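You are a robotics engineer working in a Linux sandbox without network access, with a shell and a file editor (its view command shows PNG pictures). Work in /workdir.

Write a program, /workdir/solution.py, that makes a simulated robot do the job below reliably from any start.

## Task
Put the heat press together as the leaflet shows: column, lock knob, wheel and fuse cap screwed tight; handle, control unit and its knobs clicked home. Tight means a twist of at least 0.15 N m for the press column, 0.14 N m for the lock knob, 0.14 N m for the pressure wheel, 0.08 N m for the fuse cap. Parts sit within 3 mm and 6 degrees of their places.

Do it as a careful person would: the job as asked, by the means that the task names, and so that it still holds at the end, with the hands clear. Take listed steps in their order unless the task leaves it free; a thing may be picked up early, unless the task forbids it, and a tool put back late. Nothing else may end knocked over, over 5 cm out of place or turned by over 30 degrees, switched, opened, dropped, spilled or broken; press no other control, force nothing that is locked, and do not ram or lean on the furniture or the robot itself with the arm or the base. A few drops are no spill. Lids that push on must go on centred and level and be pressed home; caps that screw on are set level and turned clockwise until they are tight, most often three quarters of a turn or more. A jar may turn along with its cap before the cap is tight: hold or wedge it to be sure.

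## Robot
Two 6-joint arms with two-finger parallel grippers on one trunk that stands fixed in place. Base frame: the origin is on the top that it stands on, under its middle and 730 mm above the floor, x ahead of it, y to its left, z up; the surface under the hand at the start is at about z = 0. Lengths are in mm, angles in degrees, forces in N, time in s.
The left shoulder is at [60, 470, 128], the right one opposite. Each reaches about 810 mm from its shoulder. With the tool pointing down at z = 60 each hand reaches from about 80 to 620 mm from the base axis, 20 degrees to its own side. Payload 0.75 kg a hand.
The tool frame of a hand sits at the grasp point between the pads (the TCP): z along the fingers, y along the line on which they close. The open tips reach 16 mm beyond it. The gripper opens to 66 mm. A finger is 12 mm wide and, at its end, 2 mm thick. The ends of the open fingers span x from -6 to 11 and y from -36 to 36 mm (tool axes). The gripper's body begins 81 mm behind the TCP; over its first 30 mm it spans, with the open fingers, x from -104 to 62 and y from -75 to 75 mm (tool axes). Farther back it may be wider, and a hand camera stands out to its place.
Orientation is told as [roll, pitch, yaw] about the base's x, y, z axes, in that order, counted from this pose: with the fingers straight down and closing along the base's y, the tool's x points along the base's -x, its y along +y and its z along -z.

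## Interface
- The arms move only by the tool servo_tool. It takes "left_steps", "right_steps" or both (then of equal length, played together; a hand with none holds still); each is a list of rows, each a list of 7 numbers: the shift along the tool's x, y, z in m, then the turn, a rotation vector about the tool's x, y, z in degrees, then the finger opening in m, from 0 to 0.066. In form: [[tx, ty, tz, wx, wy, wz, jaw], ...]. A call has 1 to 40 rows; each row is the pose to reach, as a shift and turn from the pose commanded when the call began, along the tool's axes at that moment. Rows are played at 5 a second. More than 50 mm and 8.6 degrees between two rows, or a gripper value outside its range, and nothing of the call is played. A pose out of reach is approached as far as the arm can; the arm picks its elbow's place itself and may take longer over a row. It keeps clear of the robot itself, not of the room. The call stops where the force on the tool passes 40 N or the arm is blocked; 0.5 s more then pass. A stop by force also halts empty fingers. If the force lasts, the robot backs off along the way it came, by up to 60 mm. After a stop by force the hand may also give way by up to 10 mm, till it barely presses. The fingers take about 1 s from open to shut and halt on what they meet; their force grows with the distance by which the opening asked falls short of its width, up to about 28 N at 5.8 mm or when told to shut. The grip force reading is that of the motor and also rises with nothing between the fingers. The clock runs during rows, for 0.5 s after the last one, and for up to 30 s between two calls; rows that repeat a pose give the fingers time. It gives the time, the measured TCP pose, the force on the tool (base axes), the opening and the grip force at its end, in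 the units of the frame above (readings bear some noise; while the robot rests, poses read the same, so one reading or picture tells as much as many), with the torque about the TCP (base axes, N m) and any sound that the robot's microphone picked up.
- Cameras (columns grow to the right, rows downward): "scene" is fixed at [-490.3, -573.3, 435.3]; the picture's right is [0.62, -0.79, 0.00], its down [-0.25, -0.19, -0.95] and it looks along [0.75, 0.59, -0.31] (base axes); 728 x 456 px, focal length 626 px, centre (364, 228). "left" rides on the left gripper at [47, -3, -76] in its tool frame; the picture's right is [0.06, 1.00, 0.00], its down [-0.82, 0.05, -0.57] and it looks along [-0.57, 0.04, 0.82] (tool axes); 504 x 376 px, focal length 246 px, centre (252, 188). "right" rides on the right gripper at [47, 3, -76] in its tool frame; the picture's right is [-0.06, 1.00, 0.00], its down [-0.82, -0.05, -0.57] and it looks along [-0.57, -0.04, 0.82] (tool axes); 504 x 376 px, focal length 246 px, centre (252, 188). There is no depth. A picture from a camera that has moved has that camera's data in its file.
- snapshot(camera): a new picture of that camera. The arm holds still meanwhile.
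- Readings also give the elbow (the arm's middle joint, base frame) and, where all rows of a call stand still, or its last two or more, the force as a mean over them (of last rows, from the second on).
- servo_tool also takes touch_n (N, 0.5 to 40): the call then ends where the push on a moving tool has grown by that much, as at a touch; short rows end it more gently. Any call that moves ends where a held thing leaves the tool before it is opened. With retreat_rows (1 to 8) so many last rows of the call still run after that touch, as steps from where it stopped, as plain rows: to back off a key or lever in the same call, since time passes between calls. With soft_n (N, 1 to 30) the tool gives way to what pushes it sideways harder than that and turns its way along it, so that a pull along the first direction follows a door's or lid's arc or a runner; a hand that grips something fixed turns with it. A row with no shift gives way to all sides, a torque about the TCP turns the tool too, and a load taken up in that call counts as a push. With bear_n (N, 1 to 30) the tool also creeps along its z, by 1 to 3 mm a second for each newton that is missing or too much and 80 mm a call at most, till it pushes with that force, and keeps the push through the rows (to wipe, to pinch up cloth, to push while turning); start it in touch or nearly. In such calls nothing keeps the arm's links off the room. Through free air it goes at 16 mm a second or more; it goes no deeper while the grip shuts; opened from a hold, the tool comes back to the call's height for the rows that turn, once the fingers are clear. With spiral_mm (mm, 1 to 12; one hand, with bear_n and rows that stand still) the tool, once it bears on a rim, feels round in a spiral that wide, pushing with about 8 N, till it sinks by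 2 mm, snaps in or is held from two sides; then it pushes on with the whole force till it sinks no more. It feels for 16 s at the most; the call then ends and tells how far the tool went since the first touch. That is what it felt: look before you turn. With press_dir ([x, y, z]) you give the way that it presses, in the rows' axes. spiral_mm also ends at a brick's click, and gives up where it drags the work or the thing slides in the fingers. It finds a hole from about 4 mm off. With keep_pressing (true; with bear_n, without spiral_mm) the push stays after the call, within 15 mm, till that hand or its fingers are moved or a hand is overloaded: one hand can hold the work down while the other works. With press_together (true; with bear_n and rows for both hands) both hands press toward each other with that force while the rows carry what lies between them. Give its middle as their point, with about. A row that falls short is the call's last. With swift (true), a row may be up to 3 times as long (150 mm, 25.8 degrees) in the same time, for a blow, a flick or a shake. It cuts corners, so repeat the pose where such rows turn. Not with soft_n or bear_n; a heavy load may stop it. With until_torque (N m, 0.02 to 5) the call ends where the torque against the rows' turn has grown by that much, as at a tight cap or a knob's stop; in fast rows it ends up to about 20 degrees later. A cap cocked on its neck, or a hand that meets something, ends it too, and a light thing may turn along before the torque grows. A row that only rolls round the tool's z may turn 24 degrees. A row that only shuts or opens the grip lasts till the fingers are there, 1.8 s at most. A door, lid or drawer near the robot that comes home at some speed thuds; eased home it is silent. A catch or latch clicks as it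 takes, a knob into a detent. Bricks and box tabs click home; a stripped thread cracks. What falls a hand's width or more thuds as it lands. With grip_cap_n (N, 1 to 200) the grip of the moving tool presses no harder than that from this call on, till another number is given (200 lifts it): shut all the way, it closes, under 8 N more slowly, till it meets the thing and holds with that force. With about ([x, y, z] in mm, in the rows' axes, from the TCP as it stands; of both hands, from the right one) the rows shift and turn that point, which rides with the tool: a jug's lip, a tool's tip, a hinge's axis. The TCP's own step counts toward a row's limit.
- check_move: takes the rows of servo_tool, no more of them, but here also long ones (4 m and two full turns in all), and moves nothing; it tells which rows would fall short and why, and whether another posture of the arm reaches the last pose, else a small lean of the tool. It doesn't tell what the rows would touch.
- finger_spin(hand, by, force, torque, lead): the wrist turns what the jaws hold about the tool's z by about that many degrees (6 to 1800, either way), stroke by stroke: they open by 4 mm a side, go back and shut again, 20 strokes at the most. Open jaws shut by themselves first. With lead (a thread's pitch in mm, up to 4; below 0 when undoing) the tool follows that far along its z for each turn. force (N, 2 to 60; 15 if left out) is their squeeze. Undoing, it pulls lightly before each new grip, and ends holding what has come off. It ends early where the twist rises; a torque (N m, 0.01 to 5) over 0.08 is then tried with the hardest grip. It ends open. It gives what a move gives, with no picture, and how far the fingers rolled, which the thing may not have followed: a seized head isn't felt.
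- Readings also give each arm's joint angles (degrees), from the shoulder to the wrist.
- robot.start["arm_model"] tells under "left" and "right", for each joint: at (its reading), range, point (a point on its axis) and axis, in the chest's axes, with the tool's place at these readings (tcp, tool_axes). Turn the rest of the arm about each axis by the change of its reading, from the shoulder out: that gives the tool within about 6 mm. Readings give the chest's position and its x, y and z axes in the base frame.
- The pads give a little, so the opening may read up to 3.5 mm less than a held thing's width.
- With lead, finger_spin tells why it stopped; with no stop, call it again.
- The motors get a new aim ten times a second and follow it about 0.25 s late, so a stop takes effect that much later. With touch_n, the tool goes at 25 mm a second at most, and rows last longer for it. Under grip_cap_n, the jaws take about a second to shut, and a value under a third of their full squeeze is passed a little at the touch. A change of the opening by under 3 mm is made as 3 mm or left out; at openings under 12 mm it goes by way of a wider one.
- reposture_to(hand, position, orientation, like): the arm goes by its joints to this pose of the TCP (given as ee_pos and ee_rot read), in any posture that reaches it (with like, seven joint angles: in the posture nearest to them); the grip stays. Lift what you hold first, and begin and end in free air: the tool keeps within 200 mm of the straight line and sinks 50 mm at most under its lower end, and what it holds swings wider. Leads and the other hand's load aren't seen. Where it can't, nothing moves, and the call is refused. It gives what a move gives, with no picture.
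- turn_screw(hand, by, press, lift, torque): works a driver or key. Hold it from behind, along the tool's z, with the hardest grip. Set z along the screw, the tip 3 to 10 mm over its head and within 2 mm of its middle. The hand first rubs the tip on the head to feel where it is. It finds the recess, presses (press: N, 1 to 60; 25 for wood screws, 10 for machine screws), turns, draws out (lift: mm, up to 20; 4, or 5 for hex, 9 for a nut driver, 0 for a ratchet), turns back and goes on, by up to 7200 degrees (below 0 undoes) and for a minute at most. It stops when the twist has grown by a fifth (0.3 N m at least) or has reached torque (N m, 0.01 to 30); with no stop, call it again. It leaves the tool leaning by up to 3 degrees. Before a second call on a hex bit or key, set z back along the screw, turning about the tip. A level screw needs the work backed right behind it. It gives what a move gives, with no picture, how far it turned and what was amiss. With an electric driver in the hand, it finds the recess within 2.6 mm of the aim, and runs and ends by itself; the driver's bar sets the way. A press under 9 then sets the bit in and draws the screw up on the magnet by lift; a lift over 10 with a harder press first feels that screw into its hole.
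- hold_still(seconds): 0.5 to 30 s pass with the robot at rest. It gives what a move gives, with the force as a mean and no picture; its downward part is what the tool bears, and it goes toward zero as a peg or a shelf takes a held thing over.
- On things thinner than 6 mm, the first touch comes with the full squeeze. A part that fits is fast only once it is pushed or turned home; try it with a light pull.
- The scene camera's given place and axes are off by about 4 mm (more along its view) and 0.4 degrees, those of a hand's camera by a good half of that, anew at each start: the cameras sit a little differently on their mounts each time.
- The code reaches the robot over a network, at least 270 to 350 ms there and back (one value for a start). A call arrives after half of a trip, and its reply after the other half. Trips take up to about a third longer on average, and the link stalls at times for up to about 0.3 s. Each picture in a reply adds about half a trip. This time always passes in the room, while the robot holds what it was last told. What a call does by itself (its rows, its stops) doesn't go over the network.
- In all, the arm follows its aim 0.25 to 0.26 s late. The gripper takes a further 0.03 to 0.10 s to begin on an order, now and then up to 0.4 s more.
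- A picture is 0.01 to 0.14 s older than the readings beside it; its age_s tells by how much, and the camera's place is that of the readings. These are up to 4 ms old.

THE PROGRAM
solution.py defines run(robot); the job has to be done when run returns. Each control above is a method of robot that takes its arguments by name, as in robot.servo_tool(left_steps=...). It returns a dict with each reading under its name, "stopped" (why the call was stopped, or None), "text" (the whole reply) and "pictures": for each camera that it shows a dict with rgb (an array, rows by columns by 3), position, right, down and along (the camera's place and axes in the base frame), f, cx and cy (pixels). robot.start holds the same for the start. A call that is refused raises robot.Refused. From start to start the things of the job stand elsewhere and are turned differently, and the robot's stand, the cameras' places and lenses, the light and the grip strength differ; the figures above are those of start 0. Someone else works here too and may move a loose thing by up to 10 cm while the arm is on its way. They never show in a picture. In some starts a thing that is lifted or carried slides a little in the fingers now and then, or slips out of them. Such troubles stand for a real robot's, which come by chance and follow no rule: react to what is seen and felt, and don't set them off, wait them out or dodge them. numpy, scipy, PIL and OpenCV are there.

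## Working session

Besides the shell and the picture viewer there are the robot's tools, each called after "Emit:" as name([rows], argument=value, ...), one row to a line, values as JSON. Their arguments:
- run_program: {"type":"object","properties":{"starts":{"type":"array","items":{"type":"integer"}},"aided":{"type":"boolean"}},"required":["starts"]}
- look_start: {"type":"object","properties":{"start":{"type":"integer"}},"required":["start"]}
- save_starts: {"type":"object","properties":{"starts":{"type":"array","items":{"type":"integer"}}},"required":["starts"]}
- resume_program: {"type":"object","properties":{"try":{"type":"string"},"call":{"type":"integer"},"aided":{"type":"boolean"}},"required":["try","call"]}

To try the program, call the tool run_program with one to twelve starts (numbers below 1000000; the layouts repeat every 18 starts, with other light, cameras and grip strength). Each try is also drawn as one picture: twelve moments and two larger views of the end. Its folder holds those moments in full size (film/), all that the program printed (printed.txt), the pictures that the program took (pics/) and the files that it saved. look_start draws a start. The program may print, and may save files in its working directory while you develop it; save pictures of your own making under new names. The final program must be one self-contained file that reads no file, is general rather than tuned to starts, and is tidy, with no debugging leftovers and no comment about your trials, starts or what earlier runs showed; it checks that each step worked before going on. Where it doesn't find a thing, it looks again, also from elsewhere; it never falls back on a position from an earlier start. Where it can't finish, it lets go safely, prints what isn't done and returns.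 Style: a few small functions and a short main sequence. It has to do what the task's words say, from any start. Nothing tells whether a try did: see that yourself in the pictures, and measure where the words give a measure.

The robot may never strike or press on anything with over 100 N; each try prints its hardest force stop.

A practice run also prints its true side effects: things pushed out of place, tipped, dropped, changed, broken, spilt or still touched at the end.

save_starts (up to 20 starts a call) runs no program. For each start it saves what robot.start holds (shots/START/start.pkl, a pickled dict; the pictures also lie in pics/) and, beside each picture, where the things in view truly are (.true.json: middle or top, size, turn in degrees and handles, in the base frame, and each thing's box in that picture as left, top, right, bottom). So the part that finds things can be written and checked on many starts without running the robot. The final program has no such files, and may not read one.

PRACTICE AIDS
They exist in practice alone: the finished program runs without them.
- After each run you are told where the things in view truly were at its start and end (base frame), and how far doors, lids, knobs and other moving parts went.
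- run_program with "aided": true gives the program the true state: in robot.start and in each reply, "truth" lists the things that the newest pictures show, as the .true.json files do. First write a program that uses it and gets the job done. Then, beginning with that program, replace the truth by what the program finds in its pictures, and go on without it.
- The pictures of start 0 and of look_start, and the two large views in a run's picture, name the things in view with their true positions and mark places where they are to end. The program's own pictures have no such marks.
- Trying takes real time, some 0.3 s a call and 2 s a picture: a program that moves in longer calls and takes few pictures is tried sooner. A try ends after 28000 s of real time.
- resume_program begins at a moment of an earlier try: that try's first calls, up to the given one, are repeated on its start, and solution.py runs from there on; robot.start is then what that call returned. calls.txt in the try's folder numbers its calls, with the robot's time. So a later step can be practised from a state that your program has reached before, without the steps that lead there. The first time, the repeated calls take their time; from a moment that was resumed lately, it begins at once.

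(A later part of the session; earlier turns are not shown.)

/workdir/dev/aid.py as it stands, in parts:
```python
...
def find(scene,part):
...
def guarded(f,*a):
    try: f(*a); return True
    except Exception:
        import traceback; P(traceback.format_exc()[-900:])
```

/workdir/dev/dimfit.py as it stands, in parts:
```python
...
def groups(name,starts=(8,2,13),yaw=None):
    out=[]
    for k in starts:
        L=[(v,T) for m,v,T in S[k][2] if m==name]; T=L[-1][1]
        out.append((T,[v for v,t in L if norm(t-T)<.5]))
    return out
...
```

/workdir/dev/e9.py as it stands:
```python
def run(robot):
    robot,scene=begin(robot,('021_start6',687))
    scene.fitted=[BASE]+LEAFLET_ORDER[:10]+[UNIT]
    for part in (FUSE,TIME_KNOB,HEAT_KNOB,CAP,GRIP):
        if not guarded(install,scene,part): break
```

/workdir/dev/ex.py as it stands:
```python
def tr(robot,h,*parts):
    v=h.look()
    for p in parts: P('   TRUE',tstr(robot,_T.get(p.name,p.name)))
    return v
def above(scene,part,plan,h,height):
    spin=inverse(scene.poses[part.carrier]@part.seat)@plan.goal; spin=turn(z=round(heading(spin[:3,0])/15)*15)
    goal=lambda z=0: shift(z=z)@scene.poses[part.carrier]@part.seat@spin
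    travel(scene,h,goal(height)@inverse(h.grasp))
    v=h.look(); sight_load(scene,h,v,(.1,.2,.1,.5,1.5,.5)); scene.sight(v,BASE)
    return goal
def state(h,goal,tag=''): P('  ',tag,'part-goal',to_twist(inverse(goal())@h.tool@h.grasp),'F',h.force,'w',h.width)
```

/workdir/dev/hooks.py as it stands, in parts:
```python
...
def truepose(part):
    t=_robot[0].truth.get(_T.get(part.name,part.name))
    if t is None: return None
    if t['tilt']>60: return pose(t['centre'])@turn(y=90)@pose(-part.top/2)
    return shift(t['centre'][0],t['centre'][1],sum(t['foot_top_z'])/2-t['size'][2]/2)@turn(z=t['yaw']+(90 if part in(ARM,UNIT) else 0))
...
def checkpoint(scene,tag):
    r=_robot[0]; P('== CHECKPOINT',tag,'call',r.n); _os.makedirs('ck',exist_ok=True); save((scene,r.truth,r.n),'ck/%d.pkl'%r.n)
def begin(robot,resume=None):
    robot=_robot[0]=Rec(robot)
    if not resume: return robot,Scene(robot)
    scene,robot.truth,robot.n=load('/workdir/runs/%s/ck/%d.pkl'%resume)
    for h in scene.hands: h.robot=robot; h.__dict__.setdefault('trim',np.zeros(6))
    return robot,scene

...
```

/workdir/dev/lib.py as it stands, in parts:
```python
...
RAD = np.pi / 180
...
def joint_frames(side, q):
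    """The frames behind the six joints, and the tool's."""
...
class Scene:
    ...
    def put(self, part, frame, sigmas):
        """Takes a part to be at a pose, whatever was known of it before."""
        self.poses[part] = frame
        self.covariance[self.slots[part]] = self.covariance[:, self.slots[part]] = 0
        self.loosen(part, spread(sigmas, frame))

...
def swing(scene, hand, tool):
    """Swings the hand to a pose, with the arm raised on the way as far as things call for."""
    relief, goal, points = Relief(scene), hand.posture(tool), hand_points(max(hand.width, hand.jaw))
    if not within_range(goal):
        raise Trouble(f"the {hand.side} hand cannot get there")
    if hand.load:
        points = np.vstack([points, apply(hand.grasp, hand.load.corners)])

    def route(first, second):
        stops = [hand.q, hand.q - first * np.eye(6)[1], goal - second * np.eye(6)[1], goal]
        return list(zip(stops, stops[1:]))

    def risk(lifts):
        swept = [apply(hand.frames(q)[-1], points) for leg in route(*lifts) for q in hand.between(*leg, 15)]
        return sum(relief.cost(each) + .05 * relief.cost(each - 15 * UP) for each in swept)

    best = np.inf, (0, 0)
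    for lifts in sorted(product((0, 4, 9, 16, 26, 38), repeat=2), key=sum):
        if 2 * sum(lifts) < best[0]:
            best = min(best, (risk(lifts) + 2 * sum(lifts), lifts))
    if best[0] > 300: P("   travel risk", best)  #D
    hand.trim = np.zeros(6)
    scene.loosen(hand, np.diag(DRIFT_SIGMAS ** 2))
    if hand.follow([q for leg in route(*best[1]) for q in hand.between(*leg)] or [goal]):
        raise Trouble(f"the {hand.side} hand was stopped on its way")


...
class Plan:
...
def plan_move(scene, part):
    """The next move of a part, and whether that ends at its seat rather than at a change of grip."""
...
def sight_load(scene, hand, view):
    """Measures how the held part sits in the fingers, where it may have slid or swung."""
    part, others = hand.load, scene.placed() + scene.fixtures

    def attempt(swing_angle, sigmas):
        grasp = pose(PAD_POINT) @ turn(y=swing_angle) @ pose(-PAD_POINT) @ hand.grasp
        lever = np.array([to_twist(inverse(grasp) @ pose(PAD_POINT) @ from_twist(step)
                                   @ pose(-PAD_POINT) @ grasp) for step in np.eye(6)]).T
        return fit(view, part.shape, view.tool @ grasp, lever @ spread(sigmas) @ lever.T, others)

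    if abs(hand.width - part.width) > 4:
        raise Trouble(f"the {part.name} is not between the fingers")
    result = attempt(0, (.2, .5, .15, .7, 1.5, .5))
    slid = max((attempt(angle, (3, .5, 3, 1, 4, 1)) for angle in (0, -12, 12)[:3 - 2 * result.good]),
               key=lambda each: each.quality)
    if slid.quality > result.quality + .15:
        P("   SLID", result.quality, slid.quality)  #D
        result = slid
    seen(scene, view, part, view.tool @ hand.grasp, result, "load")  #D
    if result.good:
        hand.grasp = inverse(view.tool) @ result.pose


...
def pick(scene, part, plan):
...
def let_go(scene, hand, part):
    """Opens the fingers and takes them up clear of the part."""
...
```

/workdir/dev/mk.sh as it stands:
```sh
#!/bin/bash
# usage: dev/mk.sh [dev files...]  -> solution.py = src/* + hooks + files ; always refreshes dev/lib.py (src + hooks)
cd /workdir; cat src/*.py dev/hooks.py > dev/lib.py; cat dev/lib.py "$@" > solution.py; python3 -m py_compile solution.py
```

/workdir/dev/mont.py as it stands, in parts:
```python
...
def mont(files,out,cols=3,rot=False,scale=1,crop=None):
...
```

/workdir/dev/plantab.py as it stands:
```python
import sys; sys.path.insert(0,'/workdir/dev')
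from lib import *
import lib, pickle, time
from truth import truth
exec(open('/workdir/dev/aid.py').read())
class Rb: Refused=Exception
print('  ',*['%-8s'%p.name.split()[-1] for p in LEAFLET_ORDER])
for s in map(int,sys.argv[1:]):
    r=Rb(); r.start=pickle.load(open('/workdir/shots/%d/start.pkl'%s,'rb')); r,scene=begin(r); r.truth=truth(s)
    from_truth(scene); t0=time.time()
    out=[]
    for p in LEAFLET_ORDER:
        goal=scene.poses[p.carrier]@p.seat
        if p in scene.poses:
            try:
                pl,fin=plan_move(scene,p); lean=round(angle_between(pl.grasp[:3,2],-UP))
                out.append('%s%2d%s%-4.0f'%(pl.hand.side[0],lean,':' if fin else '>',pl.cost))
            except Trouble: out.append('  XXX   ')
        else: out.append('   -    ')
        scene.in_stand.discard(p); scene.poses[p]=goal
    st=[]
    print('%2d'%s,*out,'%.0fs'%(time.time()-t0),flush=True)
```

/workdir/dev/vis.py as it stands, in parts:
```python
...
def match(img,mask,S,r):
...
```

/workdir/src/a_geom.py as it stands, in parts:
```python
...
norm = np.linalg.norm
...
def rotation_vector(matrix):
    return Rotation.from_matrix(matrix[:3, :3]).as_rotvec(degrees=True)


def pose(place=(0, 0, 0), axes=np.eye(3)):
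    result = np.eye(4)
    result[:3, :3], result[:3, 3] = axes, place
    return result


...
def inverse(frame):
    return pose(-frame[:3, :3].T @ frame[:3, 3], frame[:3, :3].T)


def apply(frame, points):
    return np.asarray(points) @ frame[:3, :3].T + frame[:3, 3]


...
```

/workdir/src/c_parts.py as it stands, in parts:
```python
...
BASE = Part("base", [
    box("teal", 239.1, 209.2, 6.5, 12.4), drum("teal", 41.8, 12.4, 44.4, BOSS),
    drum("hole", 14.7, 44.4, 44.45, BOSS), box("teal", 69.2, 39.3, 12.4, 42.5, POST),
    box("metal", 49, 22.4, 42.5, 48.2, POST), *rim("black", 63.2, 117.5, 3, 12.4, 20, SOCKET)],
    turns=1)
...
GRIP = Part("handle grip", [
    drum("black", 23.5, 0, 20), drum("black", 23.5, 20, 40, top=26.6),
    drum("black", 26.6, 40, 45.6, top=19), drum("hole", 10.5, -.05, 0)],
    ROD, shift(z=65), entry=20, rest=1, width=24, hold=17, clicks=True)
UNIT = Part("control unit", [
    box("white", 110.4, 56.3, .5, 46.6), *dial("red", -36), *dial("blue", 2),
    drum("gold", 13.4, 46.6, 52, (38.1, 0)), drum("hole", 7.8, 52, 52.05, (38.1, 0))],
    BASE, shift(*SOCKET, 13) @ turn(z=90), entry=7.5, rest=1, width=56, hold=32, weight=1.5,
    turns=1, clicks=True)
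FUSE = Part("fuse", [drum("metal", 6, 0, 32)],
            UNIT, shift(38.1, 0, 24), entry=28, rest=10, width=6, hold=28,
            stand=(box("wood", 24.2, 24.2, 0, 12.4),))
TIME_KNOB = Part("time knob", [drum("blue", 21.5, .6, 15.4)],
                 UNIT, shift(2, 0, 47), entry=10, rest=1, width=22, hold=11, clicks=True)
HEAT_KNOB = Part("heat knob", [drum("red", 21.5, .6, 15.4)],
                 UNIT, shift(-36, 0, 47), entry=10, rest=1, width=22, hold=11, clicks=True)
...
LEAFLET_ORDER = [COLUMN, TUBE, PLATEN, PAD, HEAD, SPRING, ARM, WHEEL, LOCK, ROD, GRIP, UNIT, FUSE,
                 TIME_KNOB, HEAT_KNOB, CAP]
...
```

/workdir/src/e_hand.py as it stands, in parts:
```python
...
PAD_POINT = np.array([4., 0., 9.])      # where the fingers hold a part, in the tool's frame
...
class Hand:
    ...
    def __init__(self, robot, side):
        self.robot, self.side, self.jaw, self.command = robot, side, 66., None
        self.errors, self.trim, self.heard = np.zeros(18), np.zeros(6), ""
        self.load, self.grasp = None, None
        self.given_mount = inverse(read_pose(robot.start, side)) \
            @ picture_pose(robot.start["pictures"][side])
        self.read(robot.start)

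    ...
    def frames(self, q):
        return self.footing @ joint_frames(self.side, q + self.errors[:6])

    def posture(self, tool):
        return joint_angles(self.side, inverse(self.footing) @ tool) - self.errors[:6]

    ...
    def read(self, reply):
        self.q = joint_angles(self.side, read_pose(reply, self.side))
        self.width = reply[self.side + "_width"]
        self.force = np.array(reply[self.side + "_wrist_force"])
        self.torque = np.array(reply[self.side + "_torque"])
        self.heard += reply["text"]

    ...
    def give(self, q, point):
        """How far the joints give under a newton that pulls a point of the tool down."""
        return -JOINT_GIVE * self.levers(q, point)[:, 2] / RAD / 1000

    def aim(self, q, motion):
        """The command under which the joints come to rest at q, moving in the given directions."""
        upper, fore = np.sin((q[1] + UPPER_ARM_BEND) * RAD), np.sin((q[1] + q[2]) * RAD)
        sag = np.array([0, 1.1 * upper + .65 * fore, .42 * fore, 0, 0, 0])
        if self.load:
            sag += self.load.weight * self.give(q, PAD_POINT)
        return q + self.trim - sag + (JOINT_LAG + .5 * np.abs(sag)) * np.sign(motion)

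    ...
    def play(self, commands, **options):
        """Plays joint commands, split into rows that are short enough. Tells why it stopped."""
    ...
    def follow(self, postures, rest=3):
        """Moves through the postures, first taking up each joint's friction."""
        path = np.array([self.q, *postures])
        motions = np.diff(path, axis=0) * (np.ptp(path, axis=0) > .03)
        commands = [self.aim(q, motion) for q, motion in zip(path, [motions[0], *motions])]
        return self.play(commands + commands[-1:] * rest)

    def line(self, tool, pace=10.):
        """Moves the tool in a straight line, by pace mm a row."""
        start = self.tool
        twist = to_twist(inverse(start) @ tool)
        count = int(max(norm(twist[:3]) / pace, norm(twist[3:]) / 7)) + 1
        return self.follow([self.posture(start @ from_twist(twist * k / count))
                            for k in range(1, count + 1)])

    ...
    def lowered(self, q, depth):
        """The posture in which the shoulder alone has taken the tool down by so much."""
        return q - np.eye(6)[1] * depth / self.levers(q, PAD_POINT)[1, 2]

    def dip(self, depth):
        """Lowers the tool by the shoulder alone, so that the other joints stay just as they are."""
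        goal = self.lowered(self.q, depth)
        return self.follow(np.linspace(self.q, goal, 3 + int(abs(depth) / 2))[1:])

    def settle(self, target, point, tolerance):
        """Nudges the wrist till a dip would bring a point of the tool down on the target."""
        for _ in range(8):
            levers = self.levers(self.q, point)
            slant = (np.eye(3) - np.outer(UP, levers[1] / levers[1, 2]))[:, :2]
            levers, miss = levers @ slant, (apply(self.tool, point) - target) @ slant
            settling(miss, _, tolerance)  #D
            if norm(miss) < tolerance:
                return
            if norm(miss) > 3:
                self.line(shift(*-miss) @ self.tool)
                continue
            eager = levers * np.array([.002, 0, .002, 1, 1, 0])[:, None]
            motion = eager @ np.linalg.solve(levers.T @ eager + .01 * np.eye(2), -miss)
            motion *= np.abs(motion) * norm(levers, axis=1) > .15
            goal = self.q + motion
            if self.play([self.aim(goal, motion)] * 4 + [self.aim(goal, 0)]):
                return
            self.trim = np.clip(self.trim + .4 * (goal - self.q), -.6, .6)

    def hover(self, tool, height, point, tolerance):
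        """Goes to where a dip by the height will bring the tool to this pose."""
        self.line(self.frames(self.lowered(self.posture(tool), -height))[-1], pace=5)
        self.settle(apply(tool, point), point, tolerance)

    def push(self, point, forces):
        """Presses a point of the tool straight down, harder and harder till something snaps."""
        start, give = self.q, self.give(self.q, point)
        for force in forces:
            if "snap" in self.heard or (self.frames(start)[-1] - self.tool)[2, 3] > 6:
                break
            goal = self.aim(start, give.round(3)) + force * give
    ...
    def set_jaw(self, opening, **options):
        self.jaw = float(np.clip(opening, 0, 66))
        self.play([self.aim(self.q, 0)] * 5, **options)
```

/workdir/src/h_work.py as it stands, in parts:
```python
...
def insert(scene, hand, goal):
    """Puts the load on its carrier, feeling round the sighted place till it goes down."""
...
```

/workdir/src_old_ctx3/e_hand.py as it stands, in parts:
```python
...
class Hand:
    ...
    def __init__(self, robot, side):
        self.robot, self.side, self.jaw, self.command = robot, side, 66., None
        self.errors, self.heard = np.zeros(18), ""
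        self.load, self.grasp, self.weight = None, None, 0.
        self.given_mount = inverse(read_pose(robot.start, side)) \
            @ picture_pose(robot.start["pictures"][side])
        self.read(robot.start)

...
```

```bash
cd /workdir; cat runs/022_start6/out.txt
```

```text
 689 see fuse q0.79 n74 d[ 0.8  0.5 -1.7  0.   0.  -0. ] err [ 0.6 -1.2 -0. ] tilt 0/0.0
 691 see fuse q0.82 n71 d[-0.5 -0.5 -0.7 -0.  -0.  -0. ] err [ 0.6 -1.  -0.1] tilt 0/0.0
##### fuse right cost 27 lean 10 True
 693 see fuse q0.78 n82 d[-0.3 -0.5 -0.5  0.  -0.1  0. ] err [ 0.7 -0.9 -0.1] tilt 0/0.0
 696 see fuse q0.81 n82 d[-0.   0.1 -0.3  0.   0.   0.1] err [ 0.7 -0.9 -0.1] tilt 0/0.0
   at grasp [ 0.03  0.23 -0.74  0.05 -0.2   0.09]
   width 4.9
   SLID 0.0 0.5555555555555556
 698 load fuse q0.56 n8 d[-6.3 -0.1  0.1 -0.1 11.9 -0. ] err [-2.1 -1.9  0.1] tilt 0/11.7
 700 load fuse q0.71 n20 d[ 0.  -0.3 -0.  -0.2 -0.  -0. ] err [ 0.9 -0.7 -0.1] tilt 0/0.3
 702 load fuse q0.76 n20 d[-0.3 -0.1 -0.  -0.1  0.5 -0. ] err [ 0.1 -0.9 -0.1] tilt 0/0.2
 702 see base q0.77 n111 d[ 0.1  0.5 -0.6  0.1 -0.  -0.2] err [ 0.1 -0.3 -0.6] tilt 0/0.1
 702 see control unit q0.94 n358 d[-0.8 -0.3  0.2  0.2 -0.2  0. ] err [-0.1 -1.  -0.5] tilt 0/0.5
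   settle 1.4 1.0 0.7 0.5 0.4 0.1
   peck 0 stuck at 16.7 [-0.28 -0.15 26.66] [-10.6 -17.8   1.8]
 711 load fuse q0.85 n19 d[ 0.2 -0.2 -0.  -0.2 -0.4 -0. ] err [ 0.8 -1.1  0.6] tilt 0/0.4
 711 see base q0.72 n125 d[ 0.   0.4 -0.4  0.1 -0.  -0.1] err [ 0.2 -0.3 -0.6] tilt 0/0.1
 711 see control unit q0.94 n409 d[ 0.  -0.   0.2  0.2 -0.1  0.1] err [-0.2 -1.  -0.4] tilt 0/0.6
   settle 0.5 0.7 0.2
   peck 1 stuck at 14.4 [ 0.16 -0.38 24.4 ] [ -8.8 -15.4   1.5]
 717 load fuse q0.77 n12 d[-0.1  0.  -0.   0.   0.1  0. ] err [ 0.1 -1.4  0.7] tilt 1/0.2
 717 see base q0.68 n127 d[-0.2  0.1 -0.3  0.1 -0.1 -0.1] err [ 0.2 -0.3 -0.6] tilt 0/0.1
 717 see control unit q0.91 n415 d[-0.1  0.   0.1  0.1 -0.1  0. ] err [-0.2 -1.  -0.3] tilt 0/0.7
   settle 0.9 0.7 0.5 0.5 0.5 0.5 1.0 1.0
   peck 2 stuck at 13.9 [ 0.8   0.3  23.91] [ -5.1 -10.4   5.5]
 729 load fuse q0.91 n10 d[-0.1  0.1 -0.   0.   0.1  0. ] err [-0.4 -0.9  0.1] tilt 1/0.6
 729 see base q0.70 n125 d[-0.   0.1 -0.1  0.  -0.  -0.1] err [ 0.2 -0.3 -0.6] tilt 0/0.1
 729 see control unit q0.94 n415 d[-0.1  0.   0.3  0.1 -0.   0.1] err [-0.3 -1.  -0.2] tilt 0/0.7
   peck 3 stuck at 14.0 [ 0.65 -0.45 24.02] [ 3.3  5.2 10. ]
 733 load fuse q0.91 n10 d[-0.1  0.1 -0.   0.1  0.1  0. ] err [-0.2 -1.3  0.3] tilt 1/0.1
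 733 see base q0.69 n127 d[-0.1 -0.  -0.1 -0.1 -0.1 -0.1] err [ 0.2 -0.3 -0.6] tilt 0/0.1
 733 see control unit q0.94 n417 d[-0.4 -0.   0.1  0.1 -0.1  0. ] err [-0.3 -1.1 -0.2] tilt 0/0.8
   settle 1.4 1.4 1.5 1.4 1.4 1.4 1.4 1.3
   peck 4 stuck at 14.1 [ 0.19 -0.39 24.06] [ -4.6 -11.8   5.9]
 745 load fuse q0.92 n11 d[-0. -0. -0. -0.  0. -0.] err [ 0.2 -1.3  0.4] tilt 2/1.8
 745 see base q0.66 n128 d[-0.2  0.1 -0.3  0.1 -0.  -0.1] err [ 0.2 -1.3 -0.6] tilt 0/0.1
 745 see control unit q0.90 n411 d[-0.   0.1 -0.   0.  -0.   0. ] err [-0.3 -1.1 -0.2] tilt 0/0.8
   settle 5.3 4.0 4.7 4.1 3.9 3.8 3.5 3.3
   peck 5 stuck at 17.8 [-2.7   4.74 27.77] [ -6.7 -13.4   3.8]
 757 load fuse q0.60 n19 d[-0.1  0.1 -0.   0.   0.   0. ] err [ 0.3 -1.1  0.5] tilt 6/5.8
 757 see base q0.76 n105 d[ 0.   0.  -0.1  0.   0.1 -0. ] err [ 0.2 -1.3 -0.6] tilt 0/0.1
 757 see control unit q0.94 n407 d[-0.  -0.1  0.   0.1 -0.  -0. ] err [-0.3 -1.1 -0.2] tilt 0/0.8
   settle 4.2 3.9 3.0 2.1 2.7 1.7 1.9 1.6
   peck 6 stuck at 14.8 [ 0.33 -0.89 24.77] [ -8.9 -15.6   0.3]
 769 load fuse q0.77 n12 d[-0.1 -0.  -0.  -0.   0.  -0. ] err [ 0.2 -1.3  0.4] tilt 1/0.7
 769 see base q0.66 n127 d[-0.3  0.  -0.1  0.  -0.1 -0. ] err [ 0.2 -1.3 -0.6] tilt 0/0.1
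 769 see control unit q0.90 n412 d[-0.1  0.1  0.2 -0.1 -0.   0. ] err [-0.3 -1.1 -0.2] tilt 0/0.8
   settle 4.0 3.3 2.9 2.2 2.0 1.2 0.8 0.4
   peck 7 stuck at 17.7 [-0.28  2.07 27.66] [-2.3 -3.6  9. ]
 781 load fuse q0.81 n20 d[-0.5  0.1 -0.   0.1  0.9  0. ] err [-0.4 -0.9  0.1] tilt 1/0.8
 781 see base q0.75 n108 d[ 0.   0.1 -0.1  0.  -0.  -0. ] err [ 0.2 -1.3 -0.6] tilt 0/0.1
 781 see control unit q0.97 n407 d[ 0.  -0.1 -0.   0.1 -0.   0. ] err [-0.3 -1.1 -0.2] tilt 0/0.8
   settle 1.1 1.2 0.8 1.0 0.3
   peck 8 stuck at 16.2 [ 1.42  0.18 26.23] [-2.4 -3.   9.9]
 789 load fuse q0.80 n14 d[-0.  0. -0. -0.  0. -0.] err [-0.1 -0.5 -0.3] tilt 2/0.4
 789 see base q0.72 n117 d[-0.2 -0.  -0.1 -0.  -0.1 -0.1] err [ 0.2 -1.3 -0.6] tilt 0/0.1
 789 see control unit q0.96 n407 d[-0.1  0.1  0.   0.  -0.   0. ] err [-0.4 -1.1 -0.1] tilt 0/0.8
   settle 2.2 1.9 1.3 1.4 0.7 0.6 1.2 1.1
   peck 9 stuck at 17.6 [-2.1   0.6  27.57] [ -8.5 -15.6   6.1]
 801 load fuse q0.76 n20 d[-0.2 -0.2 -0.  -0.1  0.4 -0. ] err [ 0.6 -1.6 -0.1] tilt 1/0.6
 801 see base q0.81 n113 d[ 0.   0.1 -0.1  0.1 -0.1 -0.1] err [ 0.2 -1.3 -0.6] tilt 0/0.1
 801 see control unit q0.96 n402 d[ 0.  -0.1 -0.   0.1  0.   0.1] err [-0.4 -1.2 -0.1] tilt 0/0.8
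   settle 0.9 0.6 0.5 0.8 1.3 0.1
   peck 10 stuck at 17.6 [ 0.97  1.74 27.58] [ -6.2 -10.5   7.7]
 810 load fuse q0.76 n20 d[ 0.   0.2  0.   0.1 -0.1  0. ] err [-0.  -0.6  0.5] tilt 0/0.5
 810 see base q0.77 n106 d[-0.1 -0.  -0.1 -0.  -0.  -0.1] err [ 0.2 -1.3 -0.6] tilt 0/0.1
 810 see control unit q0.97 n398 d[-0.1 -0.   0.   0.1 -0.   0. ] err [-0.4 -1.2 -0.1] tilt 0/0.8
   settle 1.6 1.2 0.6 0.7 0.5 0.8 0.7 1.3
   peck 11 stuck at 16.0 [ 0.33 -1.19 26.  ] [-0.9 -1.6  9.2]
 822 load fuse q0.93 n13 d[-0.  -0.1  0.  -0.   0.1 -0. ] err [ 0.1 -0.9 -0.2] tilt 1/0.3
 822 see base q0.82 n120 d[-0.2  0.1 -0.2  0.  -0.1 -0.1] err [ 0.2 -1.3 -0.6] tilt 0/0.1
 822 see control unit q0.95 n395 d[ 0.  -0.2 -0.1 -0.1 -0.  -0. ] err [-0.4 -1.2 -0.1] tilt 0/0.8
   settle 2.0 0.9 1.2 0.8 0.7 1.7 0.1
   peck 12 stuck at 17.6 [-0.56  1.96 27.64] [ 0.3  0.  11.3]
 832 load fuse q0.81 n20 d[-0.3 -0.   0.   0.   0.6  0. ] err [-0.1 -1.4 -0.1] tilt 1/0.8
 832 see base q0.75 n109 d[-0.1 -0.  -0.1 -0.  -0.  -0.1] err [ 0.2 -1.3 -0.6] tilt 0/0.1
 832 see control unit q0.96 n400 d[-0.2  0.  -0.   0.  -0.   0. ] err [-0.4 -1.2 -0.1] tilt 0/0.8
   settle 1.9 1.5 1.1 0.9 0.9 0.9 0.8 0.7
   peck 13 stuck at 10.7 [ 2.47  2.02 20.69] [ 0.4  4.  14.9]
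 845 load fuse q0.73 n10 d[-0.   0.1  0.   0.1  0.1  0. ] err [ 0.9 -0.  -0.3] tilt 6/0.9
 845 see base q0.72 n96 d[-0.1  0.1  0.1 -0.  -0.1 -0. ] err [ 0.2 -1.3 -0.6] tilt 0/0.1
 845 see control unit q0.93 n406 d[ 0.1 -0.   0.2 -0.  -0.   0. ] err [-0.4 -1.2 -0.1] tilt 0/0.8
   settle 2.4 2.1 1.2 1.3 1.3 1.3 1.3 1.2
   peck 14 stuck at 11.1 [ 0.68 -1.28 21.09] [-0.5 -3.2 10.9]
 857 load fuse q0.91 n10 d[-0.  -0.   0.  -0.   0.1 -0. ] err [ 0.3 -1.4  0.1] tilt 2/1.1
 857 see base q0.87 n126 d[-0.4  0.   0.1 -0.  -0.2 -0.1] err [ 0.2 -1.3 -0.6] tilt 0/0.1
 857 see control unit q0.93 n404 d[ 0.1  0.1  0.2 -0.1 -0.  -0. ] err [-0.4 -1.2 -0.1] tilt 0/0.8
   settle 3.7 3.1 2.9 2.4 2.2 1.8 1.8 1.5
   peck 15 stuck at 10.7 [ 1.43  2.29 20.7 ] [ -4.2 -11.7   6.8]
 869 load fuse q0.78 n8 d[-0.  -0.1  0.  -0.   0.1 -0. ] err [ 0.6  0.5 -0.1] tilt 6/2.5
 869 see base q0.62 n103 d[-0.  -0.   0.2 -0.1 -0.1 -0.1] err [ 0.2 -1.3 -0.6] tilt 0/0.1
 869 see control unit q0.94 n389 d[-0.  -0.1  0.2 -0.  -0.  -0. ] err [-0.4 -1.3 -0.1] tilt 0/0.8
   settle 3.9 3.6 3.7 3.6 3.4 3.3 3.5 3.5
   peck 16 stuck at 10.4 [ 1.16  2.62 20.44] [-1.9 -6.9  8.5]
   SLID 0.5555555555555556 0.875
 881 load fuse q0.88 n15 d[-6.1 -0.   1.1 -0.  12.3  0. ] err [-0.2 -2.6 -0.2] tilt 3/5.9
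 881 see base q0.95 n61 d[-0.1 -0.1 -0.1 -0.  -0.  -0.1] err [ 0.2 -1.3 -0.6] tilt 0/0.1
 881 see control unit q0.95 n388 d[-0.1 -0.3 -0.2 -0.  -0.  -0. ] err [-0.4 -1.3 -0.2] tilt 0/0.8
   settle 2.5 2.0 2.0 1.9 1.8 1.9 1.8 1.8
   peck 17 stuck at 10.5 [-0.12 -0.49 20.5 ] [-0.6 -7.  10.1]
 893 load fuse q0.73 n14 d[-0.  -0.1  0.  -0.   0.1 -0. ] err [-0.2 -1.5  0.4] tilt 2/1.8
 893 see base q0.91 n44 d[-0.1 -0.1 -0.1 -0.1  0.1 -0. ] err [ 0.1 -1.3 -0.6] tilt 0/0.1
 893 see control unit q0.95 n378 d[-0.2 -0.3 -0.2 -0.  -0.  -0. ] err [-0.4 -1.3 -0.2] tilt 0/0.8
   settle 2.1 1.9 0.7 0.6 0.6 0.6 0.6 0.6
   peck 18 stuck at 10.2 [ 1.76  3.15 20.22] [ -6.4 -15.1   4.9]
   SLID 0.4 0.7
 905 load fuse q0.70 n19 d[-8.1 -0.  -2.  -0.1 12.2  0.1] err [-0.8 -4.4 -2. ] tilt 7/12.0
 905 see base q0.98 n40 d[ 0.  -0.1  0.1 -0.1  0.  -0. ] err [ 0.1 -1.3 -0.6] tilt 0/0.1
 905 see control unit q0.96 n366 d[-0.1 -0.3  0.  -0.  -0.  -0. ] err [-0.4 -1.3 -0.2] tilt 0/0.8
   settle 1.2 1.2 1.1 0.4 0.3
   peck 19 stuck at 7.4 [-0.41 -2.09 17.42] [ -5.8 -15.    5.5]
Traceback (most recent call last):
  File "solution.py", line 1383, in guarded
    try: f(*a); return True
         ~^^^^
  File "solution.py", line 1234, in install
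    clicked = bring(scene, part)
  File "solution.py", line 1216, in bring
    (insert if final else set_down)(scene, hand, plan.goal)
    ~~~~~~~~~~~~~~~~~~~~~~~~~~~~~~~^^^^^^^^^^^^^^^^^^^^^^^^
  File "solution.py", line 1086, in insert
    raise Trouble(f"the {part.name} does not go into its place")
<run_path>.Trouble: the fuse does not go into its place
```

```bash
cd /workdir; ls src
cd runs/022_start6; ls pics | grep png | tr '\n' ' '; cd ../..; python3 - <<'E'
import glob,sys
sys.path.insert(0,'dev')
from mont import mont
f=sorted(glob.glob('runs/022_start6/pics/*right.png'),key=lambda x:int(x.split('/')[-1].split('_')[0]))
mont([f[i] for i in (7,8,9,11,13,15,21,24)],'view/m.png',4,True,3,(192,90,312,200))
E
```

```text
a_geom.py
b_shape.py
c_parts.py
d_fit.py
e_hand.py
f_scene.py
g_plan.py
h_work.py
j_main.py
756_right.png 758_right.png 760_right.png 762_right.png 765_right.png 767_right.png 769_right.png 771_right.png 780_right.png 787_right.png 799_right.png 803_right.png 815_right.png 828_right.png 840_right.png 852_right.png 860_right.png 873_right.png 882_right.png 894_right.png 904_right.png 918_right.png 930_right.png 942_right.png 955_right.png 967_right.png 979_right.png 
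```

View /workdir/view/m.png

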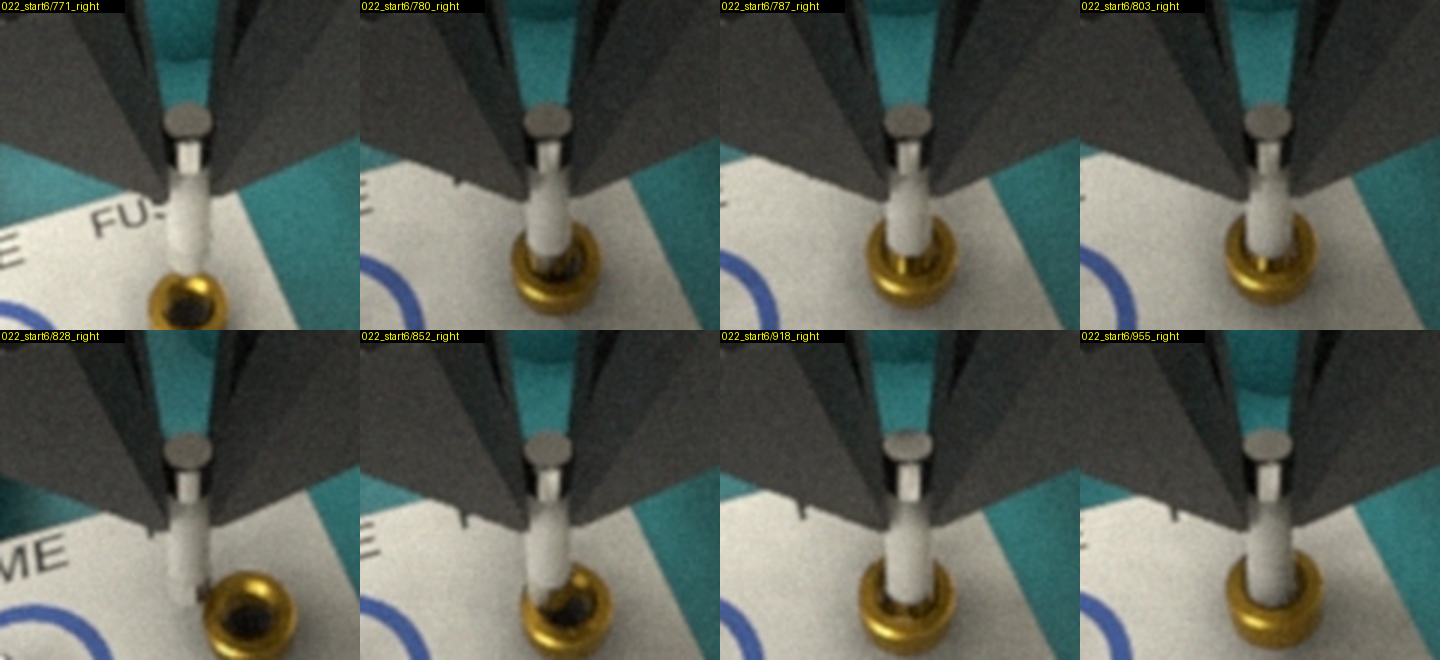

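```bash
cd /workdir; cat > dev/plays.py <<'E'
import sys; sys.path.insert(0,'/workdir/dev')
from lib import *
import glob
A=np.loadtxt(glob.glob('/workdir/runs/%s*/plays.txt'%sys.argv[1])[0],ndmin=2)
for a,b in zip(A,A[1:]):
    if int(sys.argv[2])<=b[0]<=int(sys.argv[3]):
        s='right' if b[1]>0 else 'left'; p=lambda q:joint_frames(s,q)[-1][:3,3]
        print(int(b[0]),'dq',(b[15:21]-a[15:21])[:5],'c-q',(b[9:15]-b[15:21])[:5],'dp',(p(b[15:21])-p(a[15:21])).round(1),'F',b[21:24],'q3 %.0f'%b[17])
E
python3 dev/plays.py 022 692 746; cat > /tmp/v.py <<'E'
import sys; sys.path.insert(0,'/workdir/dev')
from lib import *
A=np.loadtxt('runs/022_start6/plays.txt'); T=[]
for b in A:
    F=joint_frames('right',b[15:21]); ax=np.array([F[k,:3,2] if k in(0,3,5) else F[k,:3,1] for k in range(6)])
    T.append(np.cross(ax,F[-1,:3,3]-F[:6,:3,3])@b[21:24]/1000+ax@b[24:27])
T=np.array(T); D=A[:,15:21]-A[:,9:15]; m=A[:,0]>703
for j in range(6): p=np.polyfit(D[m,j],T[m,j],1); print(j+1,'deg/Nm %.3f'%(1/p[0]),'zero at %.2f'%(-p[1]/p[0]),'resid',np.std(T[m,j]-np.polyval(p,D[m,j])).round(3))
q=A[-1,15:21]; print(q,1.1*np.sin((q[1]+11.23)*RAD)+.65*np.sin((q[1]+q[2])*RAD))
E
python3 /tmp/v.py
```

```text
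692 dq [  0.58  -3.88   9.95   0.03 -15.76] c-q [ 0.02 -2.09  0.07  0.33 -0.4 ] dp [ -3.5   4.3 -19. ] F [11.2  5.4 -2.5] q3 116
694 dq [-0.06  0.6   2.56 -0.08 -5.67] c-q [-0.14 -0.08 -0.01  0.31 -0.29] dp [  2.3   1.5 -13.3] F [1.2 0.9 5.9] q3 118
695 dq [-0.01  1.94  0.13  0.02 -0.17] c-q [ 0.01  0.09 -0.47 -0.02  0.17] dp [ -2.5  -1.5 -13.3] F [-4.4 -3.6  1.4] q3 119
697 dq [ 0.    0.06 -0.07  0.    0.12] c-q [ 0.08 -1.   -0.27  0.04 -0.11] dp [-0.   0.  -0.1] F [4.9 2.7 0. ] q3 118
699 dq [ 0.05 -2.93 -2.8   0.35  6.13] c-q [ 0.06 -2.08 -0.35 -0.1  -0.25] dp [-0.1  0.5 29.5] F [ 0.9  0.9 -7.7] q3 116
701 dq [ 29.4   37.89 -70.19   1.92  32.07] c-q [ 0.3   0.34 -1.99 -0.01  0.81] dp [-36.2 316.1  47.8] F [ -7.4 -11.4  -2.6] q3 45
703 dq [ 0.28 -0.65  3.78 -0.23 -3.89] c-q [-0.   -2.61 -0.22 -0.   -0.39] dp [ -1.5   1.6 -13.1] F [10.8 18.7  2.1] q3 49
704 dq [-0.02 -0.05  0.23 -0.09 -0.71] c-q [ 0.02 -1.48 -0.65 -0.1   0.44] dp [ 1.2  1.2 -0.4] F [ 0.   0.1 -2.2] q3 49
705 dq [ 0.01  0.08 -0.5  -0.25  0.68] c-q [-0.   -1.59 -0.01  0.15 -0.27] dp [ 0.4 -0.9  1.7] F [3.2 4.6 1.1] q3 49
706 dq [ 0.01  0.01 -0.04 -0.    0.03] c-q [-0.01 -1.56 -0.27  0.2  -0.03] dp [-0.1  0.1  0.1] F [ 2.3  2.3 -0.4] q3 49
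707 dq [ 0.01  0.01 -0.06 -0.    0.05] c-q [-0.02 -1.56 -0.24  0.23 -0.06] dp [-0.1  0.1  0.2] F [ -5.7 -10.5  -3.6] q3 49
708 dq [ 0.03 -0.18 -0.07  0.03  0.05] c-q [-0.04 -1.37 -0.21  0.22 -0.09] dp [-0.3  0.3  2.2] F [3.2 3.4 1.6] q3 49
709 dq [-0.02  1.22 -0.3   0.09  0.31] c-q [ 0.   -0.02  0.05  0.09 -0.37] dp [ -0.3  -0.4 -10.8] F [-10.6 -17.8   1.8] q3 49
710 dq [-0.05 -0.11 -0.05  0.19  0.2 ] c-q [ 0.02 -3.13 -0.2  -0.01 -0.25] dp [-0.4 -0.3  1.3] F [ 3.9  7.1 -3.7] q3 48
712 dq [-0.16 -0.29  0.26  0.25 -0.23] c-q [-0.15 -2.9  -0.79  0.41  0.33] dp [ 0.7 -0.4  1.5] F [ 2.1  5.4 -5.9] q3 49
713 dq [-0.01 -0.03  0.26  0.17 -0.09] c-q [-0.01 -1.45 -0.51  0.13  0.03] dp [-0.7 -0.3 -1.1] F [4.9 8.3 2.6] q3 49
714 dq [-0.01 -0.07  0.11  0.04 -0.24] c-q [-0.01 -1.4  -0.46  0.12  0.05] dp [0.2 0.4 0.2] F [-1.3 -1.5 -0.7] q3 49
715 dq [-0.08  0.49 -0.13  0.04 -0.05] c-q [ 0.07  0.01 -0.27  0.1   0.06] dp [ 0.8  0.  -4.2] F [ -8.8 -15.4   1.5] q3 49
716 dq [-0.   -0.04 -0.27 -0.02  0.4 ] c-q [-0.01 -3.17 -0.13  0.16 -0.4 ] dp [-0.1 -0.4  1.7] F [-2.2 -3.  -9.4] q3 49
718 dq [ 0.11  0.5  -1.23 -0.27  0.57] c-q [ 0.19 -0.96 -0.01  0.04 -0.29] dp [0.9 2.  1.7] F [-2.1 -3.   3.6] q3 47
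719 dq [ 0.04  0.11 -0.54  0.26  0.59] c-q [-0.05 -1.56  0.15  0.08 -0.47] dp [-1.2  0.5  1.7] F [ -8.9 -14.3  -3.4] q3 47
720 dq [-0.02  0.03 -0.28 -0.08  0.13] c-q [-0.   -1.53  0.1   0.03 -0.31] dp [0.7 0.2 1.2] F [-4.8 -8.5 -2.7] q3 47
721 dq [ 0.    0.   -0.02  0.    0.02] c-q [-0.02 -1.51 -0.05  0.08 -0.13] dp [0.  0.  0.1] F [-4.7 -8.1 -2.2] q3 47
722 dq [ 0.    0.   -0.02  0.    0.02] c-q [-0.02 -1.51 -0.04  0.08 -0.09] dp [-0.  -0.   0.1] F [-0.5 -2.1 -1.6] q3 47
723 dq [-0.05 -0.09  0.44  0.07 -0.14] c-q [ 0.03 -1.43 -0.49  0.01  0.11] dp [-0.3 -1.  -1.6] F [2.1 4.6 0.1] q3 47
724 dq [ 0.01  0.03  0.16 -0.05 -0.51] c-q [-0.01 -1.51 -0.39  0.1   0.33] dp [ 0.6  1.  -1. ] F [ 6.4 12.4  3.3] q3 47
725 dq [-0.04 -0.09  0.21  0.14  0.31] c-q [ 0.04 -1.41 -0.5  -0.06  0.03] dp [-0.9 -1.5 -0.5] F [ 6.  11.5  2.9] q3 47
726 dq [ 0.04  0.03 -0.11 -0.07 -0.13] c-q [-0.03 -1.49 -0.26  0.09 -0.05] dp [0.3 0.8 0.4] F [1.3 3.6 1.9] q3 47
727 dq [-0.1   0.44 -0.03  0.01  0.  ] c-q [ 0.1   0.23 -0.3   0.04  0.02] dp [ 0.8 -0.6 -4.3] F [ -5.1 -10.4   5.5] q3 47
728 dq [-0.03  0.01 -0.11  0.09  0.21] c-q [ 0.02 -3.24 -0.22 -0.04 -0.19] dp [-0.2 -0.3  0.4] F [-3.7 -3.  -9.9] q3 47
730 dq [ 0.12 -0.94  1.66 -0.31 -1.41] c-q [-0.04 -3.18  0.17 -0.09 -0.29] dp [-0.4 -0.5  0.7] F [12.1 22.5  0.9] q3 49
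731 dq [-0.04  0.12 -0.06  0.09  0.06] c-q [ 0.04  0.27 -0.27 -0.04 -0.03] dp [ 0.1 -0.1 -0.9] F [ 3.3  5.2 10. ] q3 49
732 dq [ 0.04 -0.03  0.01 -0.01  0.12] c-q [-0.04 -3.19 -0.34  0.06 -0.1 ] dp [-0.5 -0.2  0.2] F [ -0.6   0.6 -10.4] q3 49
734 dq [ 0.07 -0.02 -0.23 -0.16  0.14] c-q [ 0.25 -3.24 -0.38  0.14  0.01] dp [-0.   0.4  1.5] F [ 1.1 -1.3 -8.1] q3 49
735 dq [-0.16 -0.09  0.4   0.41 -0.44] c-q [ 0.15 -1.38 -0.73 -0.02  0.46] dp [ 0.2 -0.  -1.2] F [ 7.2 10.5  2.7] q3 49
736 dq [-0.06 -0.06  0.03  0.16  0.27] c-q [ 0.12 -1.37 -0.52  0.18  0.03] dp [-0.4 -0.9  0.3] F [ -6.4 -11.5  -6.7] q3 49
737 dq [-0.02  0.15 -0.42  0.02  0.17] c-q [ 0.1  -1.56 -0.08  0.38 -0.23] dp [0.5 0.7 0.8] F [-4.9 -9.2 -5.3] q3 49
738 dq [-0.17 -0.05  0.1   0.41 -0.08] c-q [ 0.26 -1.41 -0.43  0.12  0.06] dp [ 0.2 -0.2  0. ] F [ 0.9 -1.1  0. ] q3 49
739 dq [-0.12  0.06 -0.09  0.29  0.09] c-q [ 0.28 -1.51 -0.28  0.21 -0.07] dp [ 0.2 -0.1 -0.1] F [5.3 9.5 1.9] q3 49
740 dq [0. 0. 0. 0. 0.] c-q [ 0.2  -1.47 -0.33  0.52 -0.02] dp [0. 0. 0.] F [ 1.5  1.8 -0.2] q3 49
741 dq [-0.04 -0.09  0.17  0.11 -0.16] c-q [ 0.24 -1.38 -0.5   0.54  0.14] dp [ 0. -0.  0.] F [ 8.9 12.6  5.3] q3 49
742 dq [0. 0. 0. 0. 0.] c-q [ 0.22 -1.43 -0.4   0.72  0.05] dp [0. 0. 0.] F [ -3.9 -10.1  -3.5] q3 49
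743 dq [-0.13  0.16  0.03  0.31 -0.03] c-q [ 0.35  0.34 -0.43  0.23  0.08] dp [ 0.2 -0.2 -1.7] F [ -4.6 -11.8   5.9] q3 49
744 dq [-0.07 -0.05 -0.01  0.23  0.09] c-q [ 0.29 -3.14 -0.4   0.3  -0.05] dp [-0.2 -0.2  0.5] F [ 7.9 10.4 -3.9] q3 49
746 dq [ 0.93  0.07 -1.52 -1.12  0.75] c-q [ 0.13 -1.67  0.   -0.35 -0.22] dp [-3.5  5.2  7.7] F [2.9 4.1 0.9] q3 47
1 deg/Nm 0.382 zero at -0.01 resid 0.353
2 deg/Nm 0.826 zero at 1.56 resid 2.414
3 deg/Nm 0.404 zero at 0.22 resid 3.257
4 deg/Nm 1.391 zero at 0.04 resid 0.172
5 deg/Nm 11.635 zero at 1.57 resid 2.336
6 deg/Nm 14.162 zero at 0.19 resid 0.044
[ 58.67  26.09  86.55   9.88  32.76 -20.7 ] 1.2667371382182686
```

```bash
cd /workdir; cat > dev/ed.py <<'E'
import re
def sub(f,*pairs):
    p='/workdir/'+(f if '/' in f else __import__('glob').glob('src/'+f+'_*.py',root_dir='/workdir')[0]); s=open(p).read()
    for a,b in zip(pairs[::2],pairs[1::2]):
        assert a in s,(f,a); s=s.replace(a,b)
    open(p,'w').write(s)
def fn(f,new):
    """replace a def (top level or method) by name"""
    p='/workdir/'+(f if '/' in f else __import__('glob').glob('src/'+f+'_*.py',root_dir='/workdir')[0]); s=open(p).read()
    new=new.strip('\n'); ind,name=re.match(r'( *)def (\w+)',new).groups()
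    m=re.search(r'^%sdef %s\(.*?\n(?=\n*^ {0,%d}\S|\n*\Z)'%(ind,name,len(ind)),s,re.S|re.M); assert m,name
    open(p,'w').write(s[:m.start()]+new+'\n'+s[m.end():])
E
python3 - <<'E'
import sys; sys.path.insert(0,'dev')
from ed import *
sub('e','self.errors, self.trim, self.heard = np.zeros(18), np.zeros(6), ""','self.errors, self.heard = np.zeros(18), ""','q + self.trim - sag','q - sag',"            self.trim = np.clip(self.trim + .4 * (goal - self.q), -.6, .6)\n","")
sub('g','    hand.trim = np.zeros(6)\n','')
fn('e','''
    def dip(self, depth):
        """Lowers the tool by the shoulder alone, with 10 N at most; the other joints stay as they are."""
        goal, most = self.lowered(self.q, depth), 10 * self.give(self.q, PAD_POINT)[1]
        self.follow(np.linspace(self.q, goal, 3 + int(abs(depth) / 2))[1:], rest=2)
        for _ in range(3):
            short = (goal - self.q)[1] * np.sign(depth)
            more = min(short, most - (self.command - self.aim(self.q, depth))[1] * np.sign(depth))
            if more > .12:
                self.play([self.command + np.eye(6)[1] * more * np.sign(depth)] * 3)
''')
fn('e','''
    def hover(self, tool, height, point, tolerance):
        """Goes to where a dip by about the height will bring the tool to this pose."""
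        above = self.frames(self.lowered(self.posture(tool), -height))[-1]
        miss = apply(above, point) - apply(self.tool, point)
        if max(norm(miss[:2]) / 3, abs(miss[2]) / 3, norm(rotation_vector(inverse(above) @ self.tool))) > 1:
            self.line(above, pace=5)
        if (sunk := (above - self.tool)[2, 3]) > 3:
            self.dip(-sunk)
        self.settle(apply(tool, point), point, tolerance)
''')
sub('h','''    slid = max((attempt(angle, (3, .5, 3, 1, 4, 1)) for angle in (0, -12, 12)[:3 - 2 * result.good]),
               key=lambda each: each.quality)
    if slid.quality > result.quality + .15:''','''    slid = max((attempt(angle, (3, .5, 3, 1, 4, 1)) for angle in (0, -12, 12)[:3 - 2 * result.good]),
               key=lambda each: each.quality)
    if min(slid.count, result.count) > 14 and slid.quality > result.quality + .12 + 4 / slid.count:''')
E
cat > dev/e9.py <<'E'
def run(robot):
    robot,scene=begin(robot,('021_start6',687))
    scene.fitted=[BASE]+LEAFLET_ORDER[:10]+[UNIT]
    FUSE.rest=22.5
    def f():
        find(scene,FUSE); plan,_=plan_move(scene,FUSE); h=plan.hand; pick(scene,FUSE,plan); insert(scene,h,plan.goal); tr(robot,h,FUSE); checkpoint(scene,'mouth')
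        h.set_jaw(9); tr(robot,h,FUSE); let_go(scene,h,FUSE); tr(robot,h,FUSE)
        scene.put(FUSE,truepose(FUSE),(.5,.5,.5,1,1,1)); scene.fitted.append(FUSE)
        guarded(press_home,scene,FUSE); tr(robot,h,FUSE); scene.put(FUSE,truepose(FUSE),(.5,.5,.5,1,1,1)); checkpoint(scene,'fuse')
    if guarded(f):
      for part in (TIME_KNOB,HEAT_KNOB,GRIP):
        if not guarded(install,scene,part): break
E
dev/mk.sh dev/aid.py dev/ex.py dev/e9.py
```

```text
(no output)
```

Emit:
resume_program(try="021_start6", call=687, aided=true)

```text
start 6: the program ran to its end; ended at 1810 s after 197 calls; force stops 0; side effects: none; picture: runs/023_start6/film.png
truly, at the start (base frame, mm): heat press base middle [330.0, 112.0, 25.0], turned -96.0 degrees; lower platen middle [265.0, 425.0, 15.0], turned 15.0 degrees; silicone pad middle [320.0, 335.0, 11.0], turned -4.0 degrees; heater head middle [400.0, 442.0, 54.0], turned -90.0 degrees; coil spring middle [50.0, 328.0, 13.0], turned 47.0 degrees; spacer tube middle [109.0, 264.0, 40.0], turned 29.0 degrees; press arm middle [475.0, 417.0, 18.0], turned 0.0 degrees; press column middle [465.0, 298.0, 73.0], turned -90.0 degrees; lock knob middle [52.0, -92.0, 12.0], turned -155.0 degrees; pressure wheel middle [264.0, -93.0, 17.0], turned 34.0 degrees; handle rod middle [460.0, -285.0, 48.0], turned -90.0 degrees; handle grip middle [124.0, -290.0, 13.0], turned -98.0 degrees; control unit middle [425.0, -125.0, 34.0], turned -90.0 degrees; heat knob middle [331.0, -108.0, 13.0], turned 50.0 degrees; time knob middle [369.0, -180.0, 13.0], turned -19.0 degrees; fuse cap middle [488.0, -369.0, 7.0], turned -140.0 degrees
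truly, at the end (base frame, mm): heat press base middle [330.0, 112.0, 25.0], turned -96.0 degrees; lower platen middle [290.0, 157.0, 50.0], turned -96.0 degrees; silicone pad middle [290.0, 156.0, 62.0], turned -95.0 degrees; heater head middle [290.0, 158.0, 117.0], turned -97.0 degrees; spacer tube middle [399.0, 145.0, 85.0], turned -37.0 degrees; press arm middle [345.0, 152.0, 137.0], turned -97.0 degrees; press column middle [399.0, 145.0, 99.0], turned -66.0 degrees; lock knob middle [399.0, 145.0, 163.0], turned -79.0 degrees; pressure wheel middle [290.0, 158.0, 162.0], turned -95.0 degrees; handle rod middle [344.0, 152.0, 175.0], turned -170.0 degrees; handle grip middle [344.0, 152.0, 220.0], turned -116.0 degrees; control unit middle [312.0, 36.0, 42.0], turned -96.0 degrees; heat knob middle [276.0, 40.0, 68.0], turned 10.0 degrees; time knob middle [314.0, 36.0, 68.0], turned -12.0 degrees; fuse cap middle [488.0, -369.0, 7.0], turned -140.0 degrees; platen tray middle [350.0, 390.0, 10.0], turned -90.0 degrees
```

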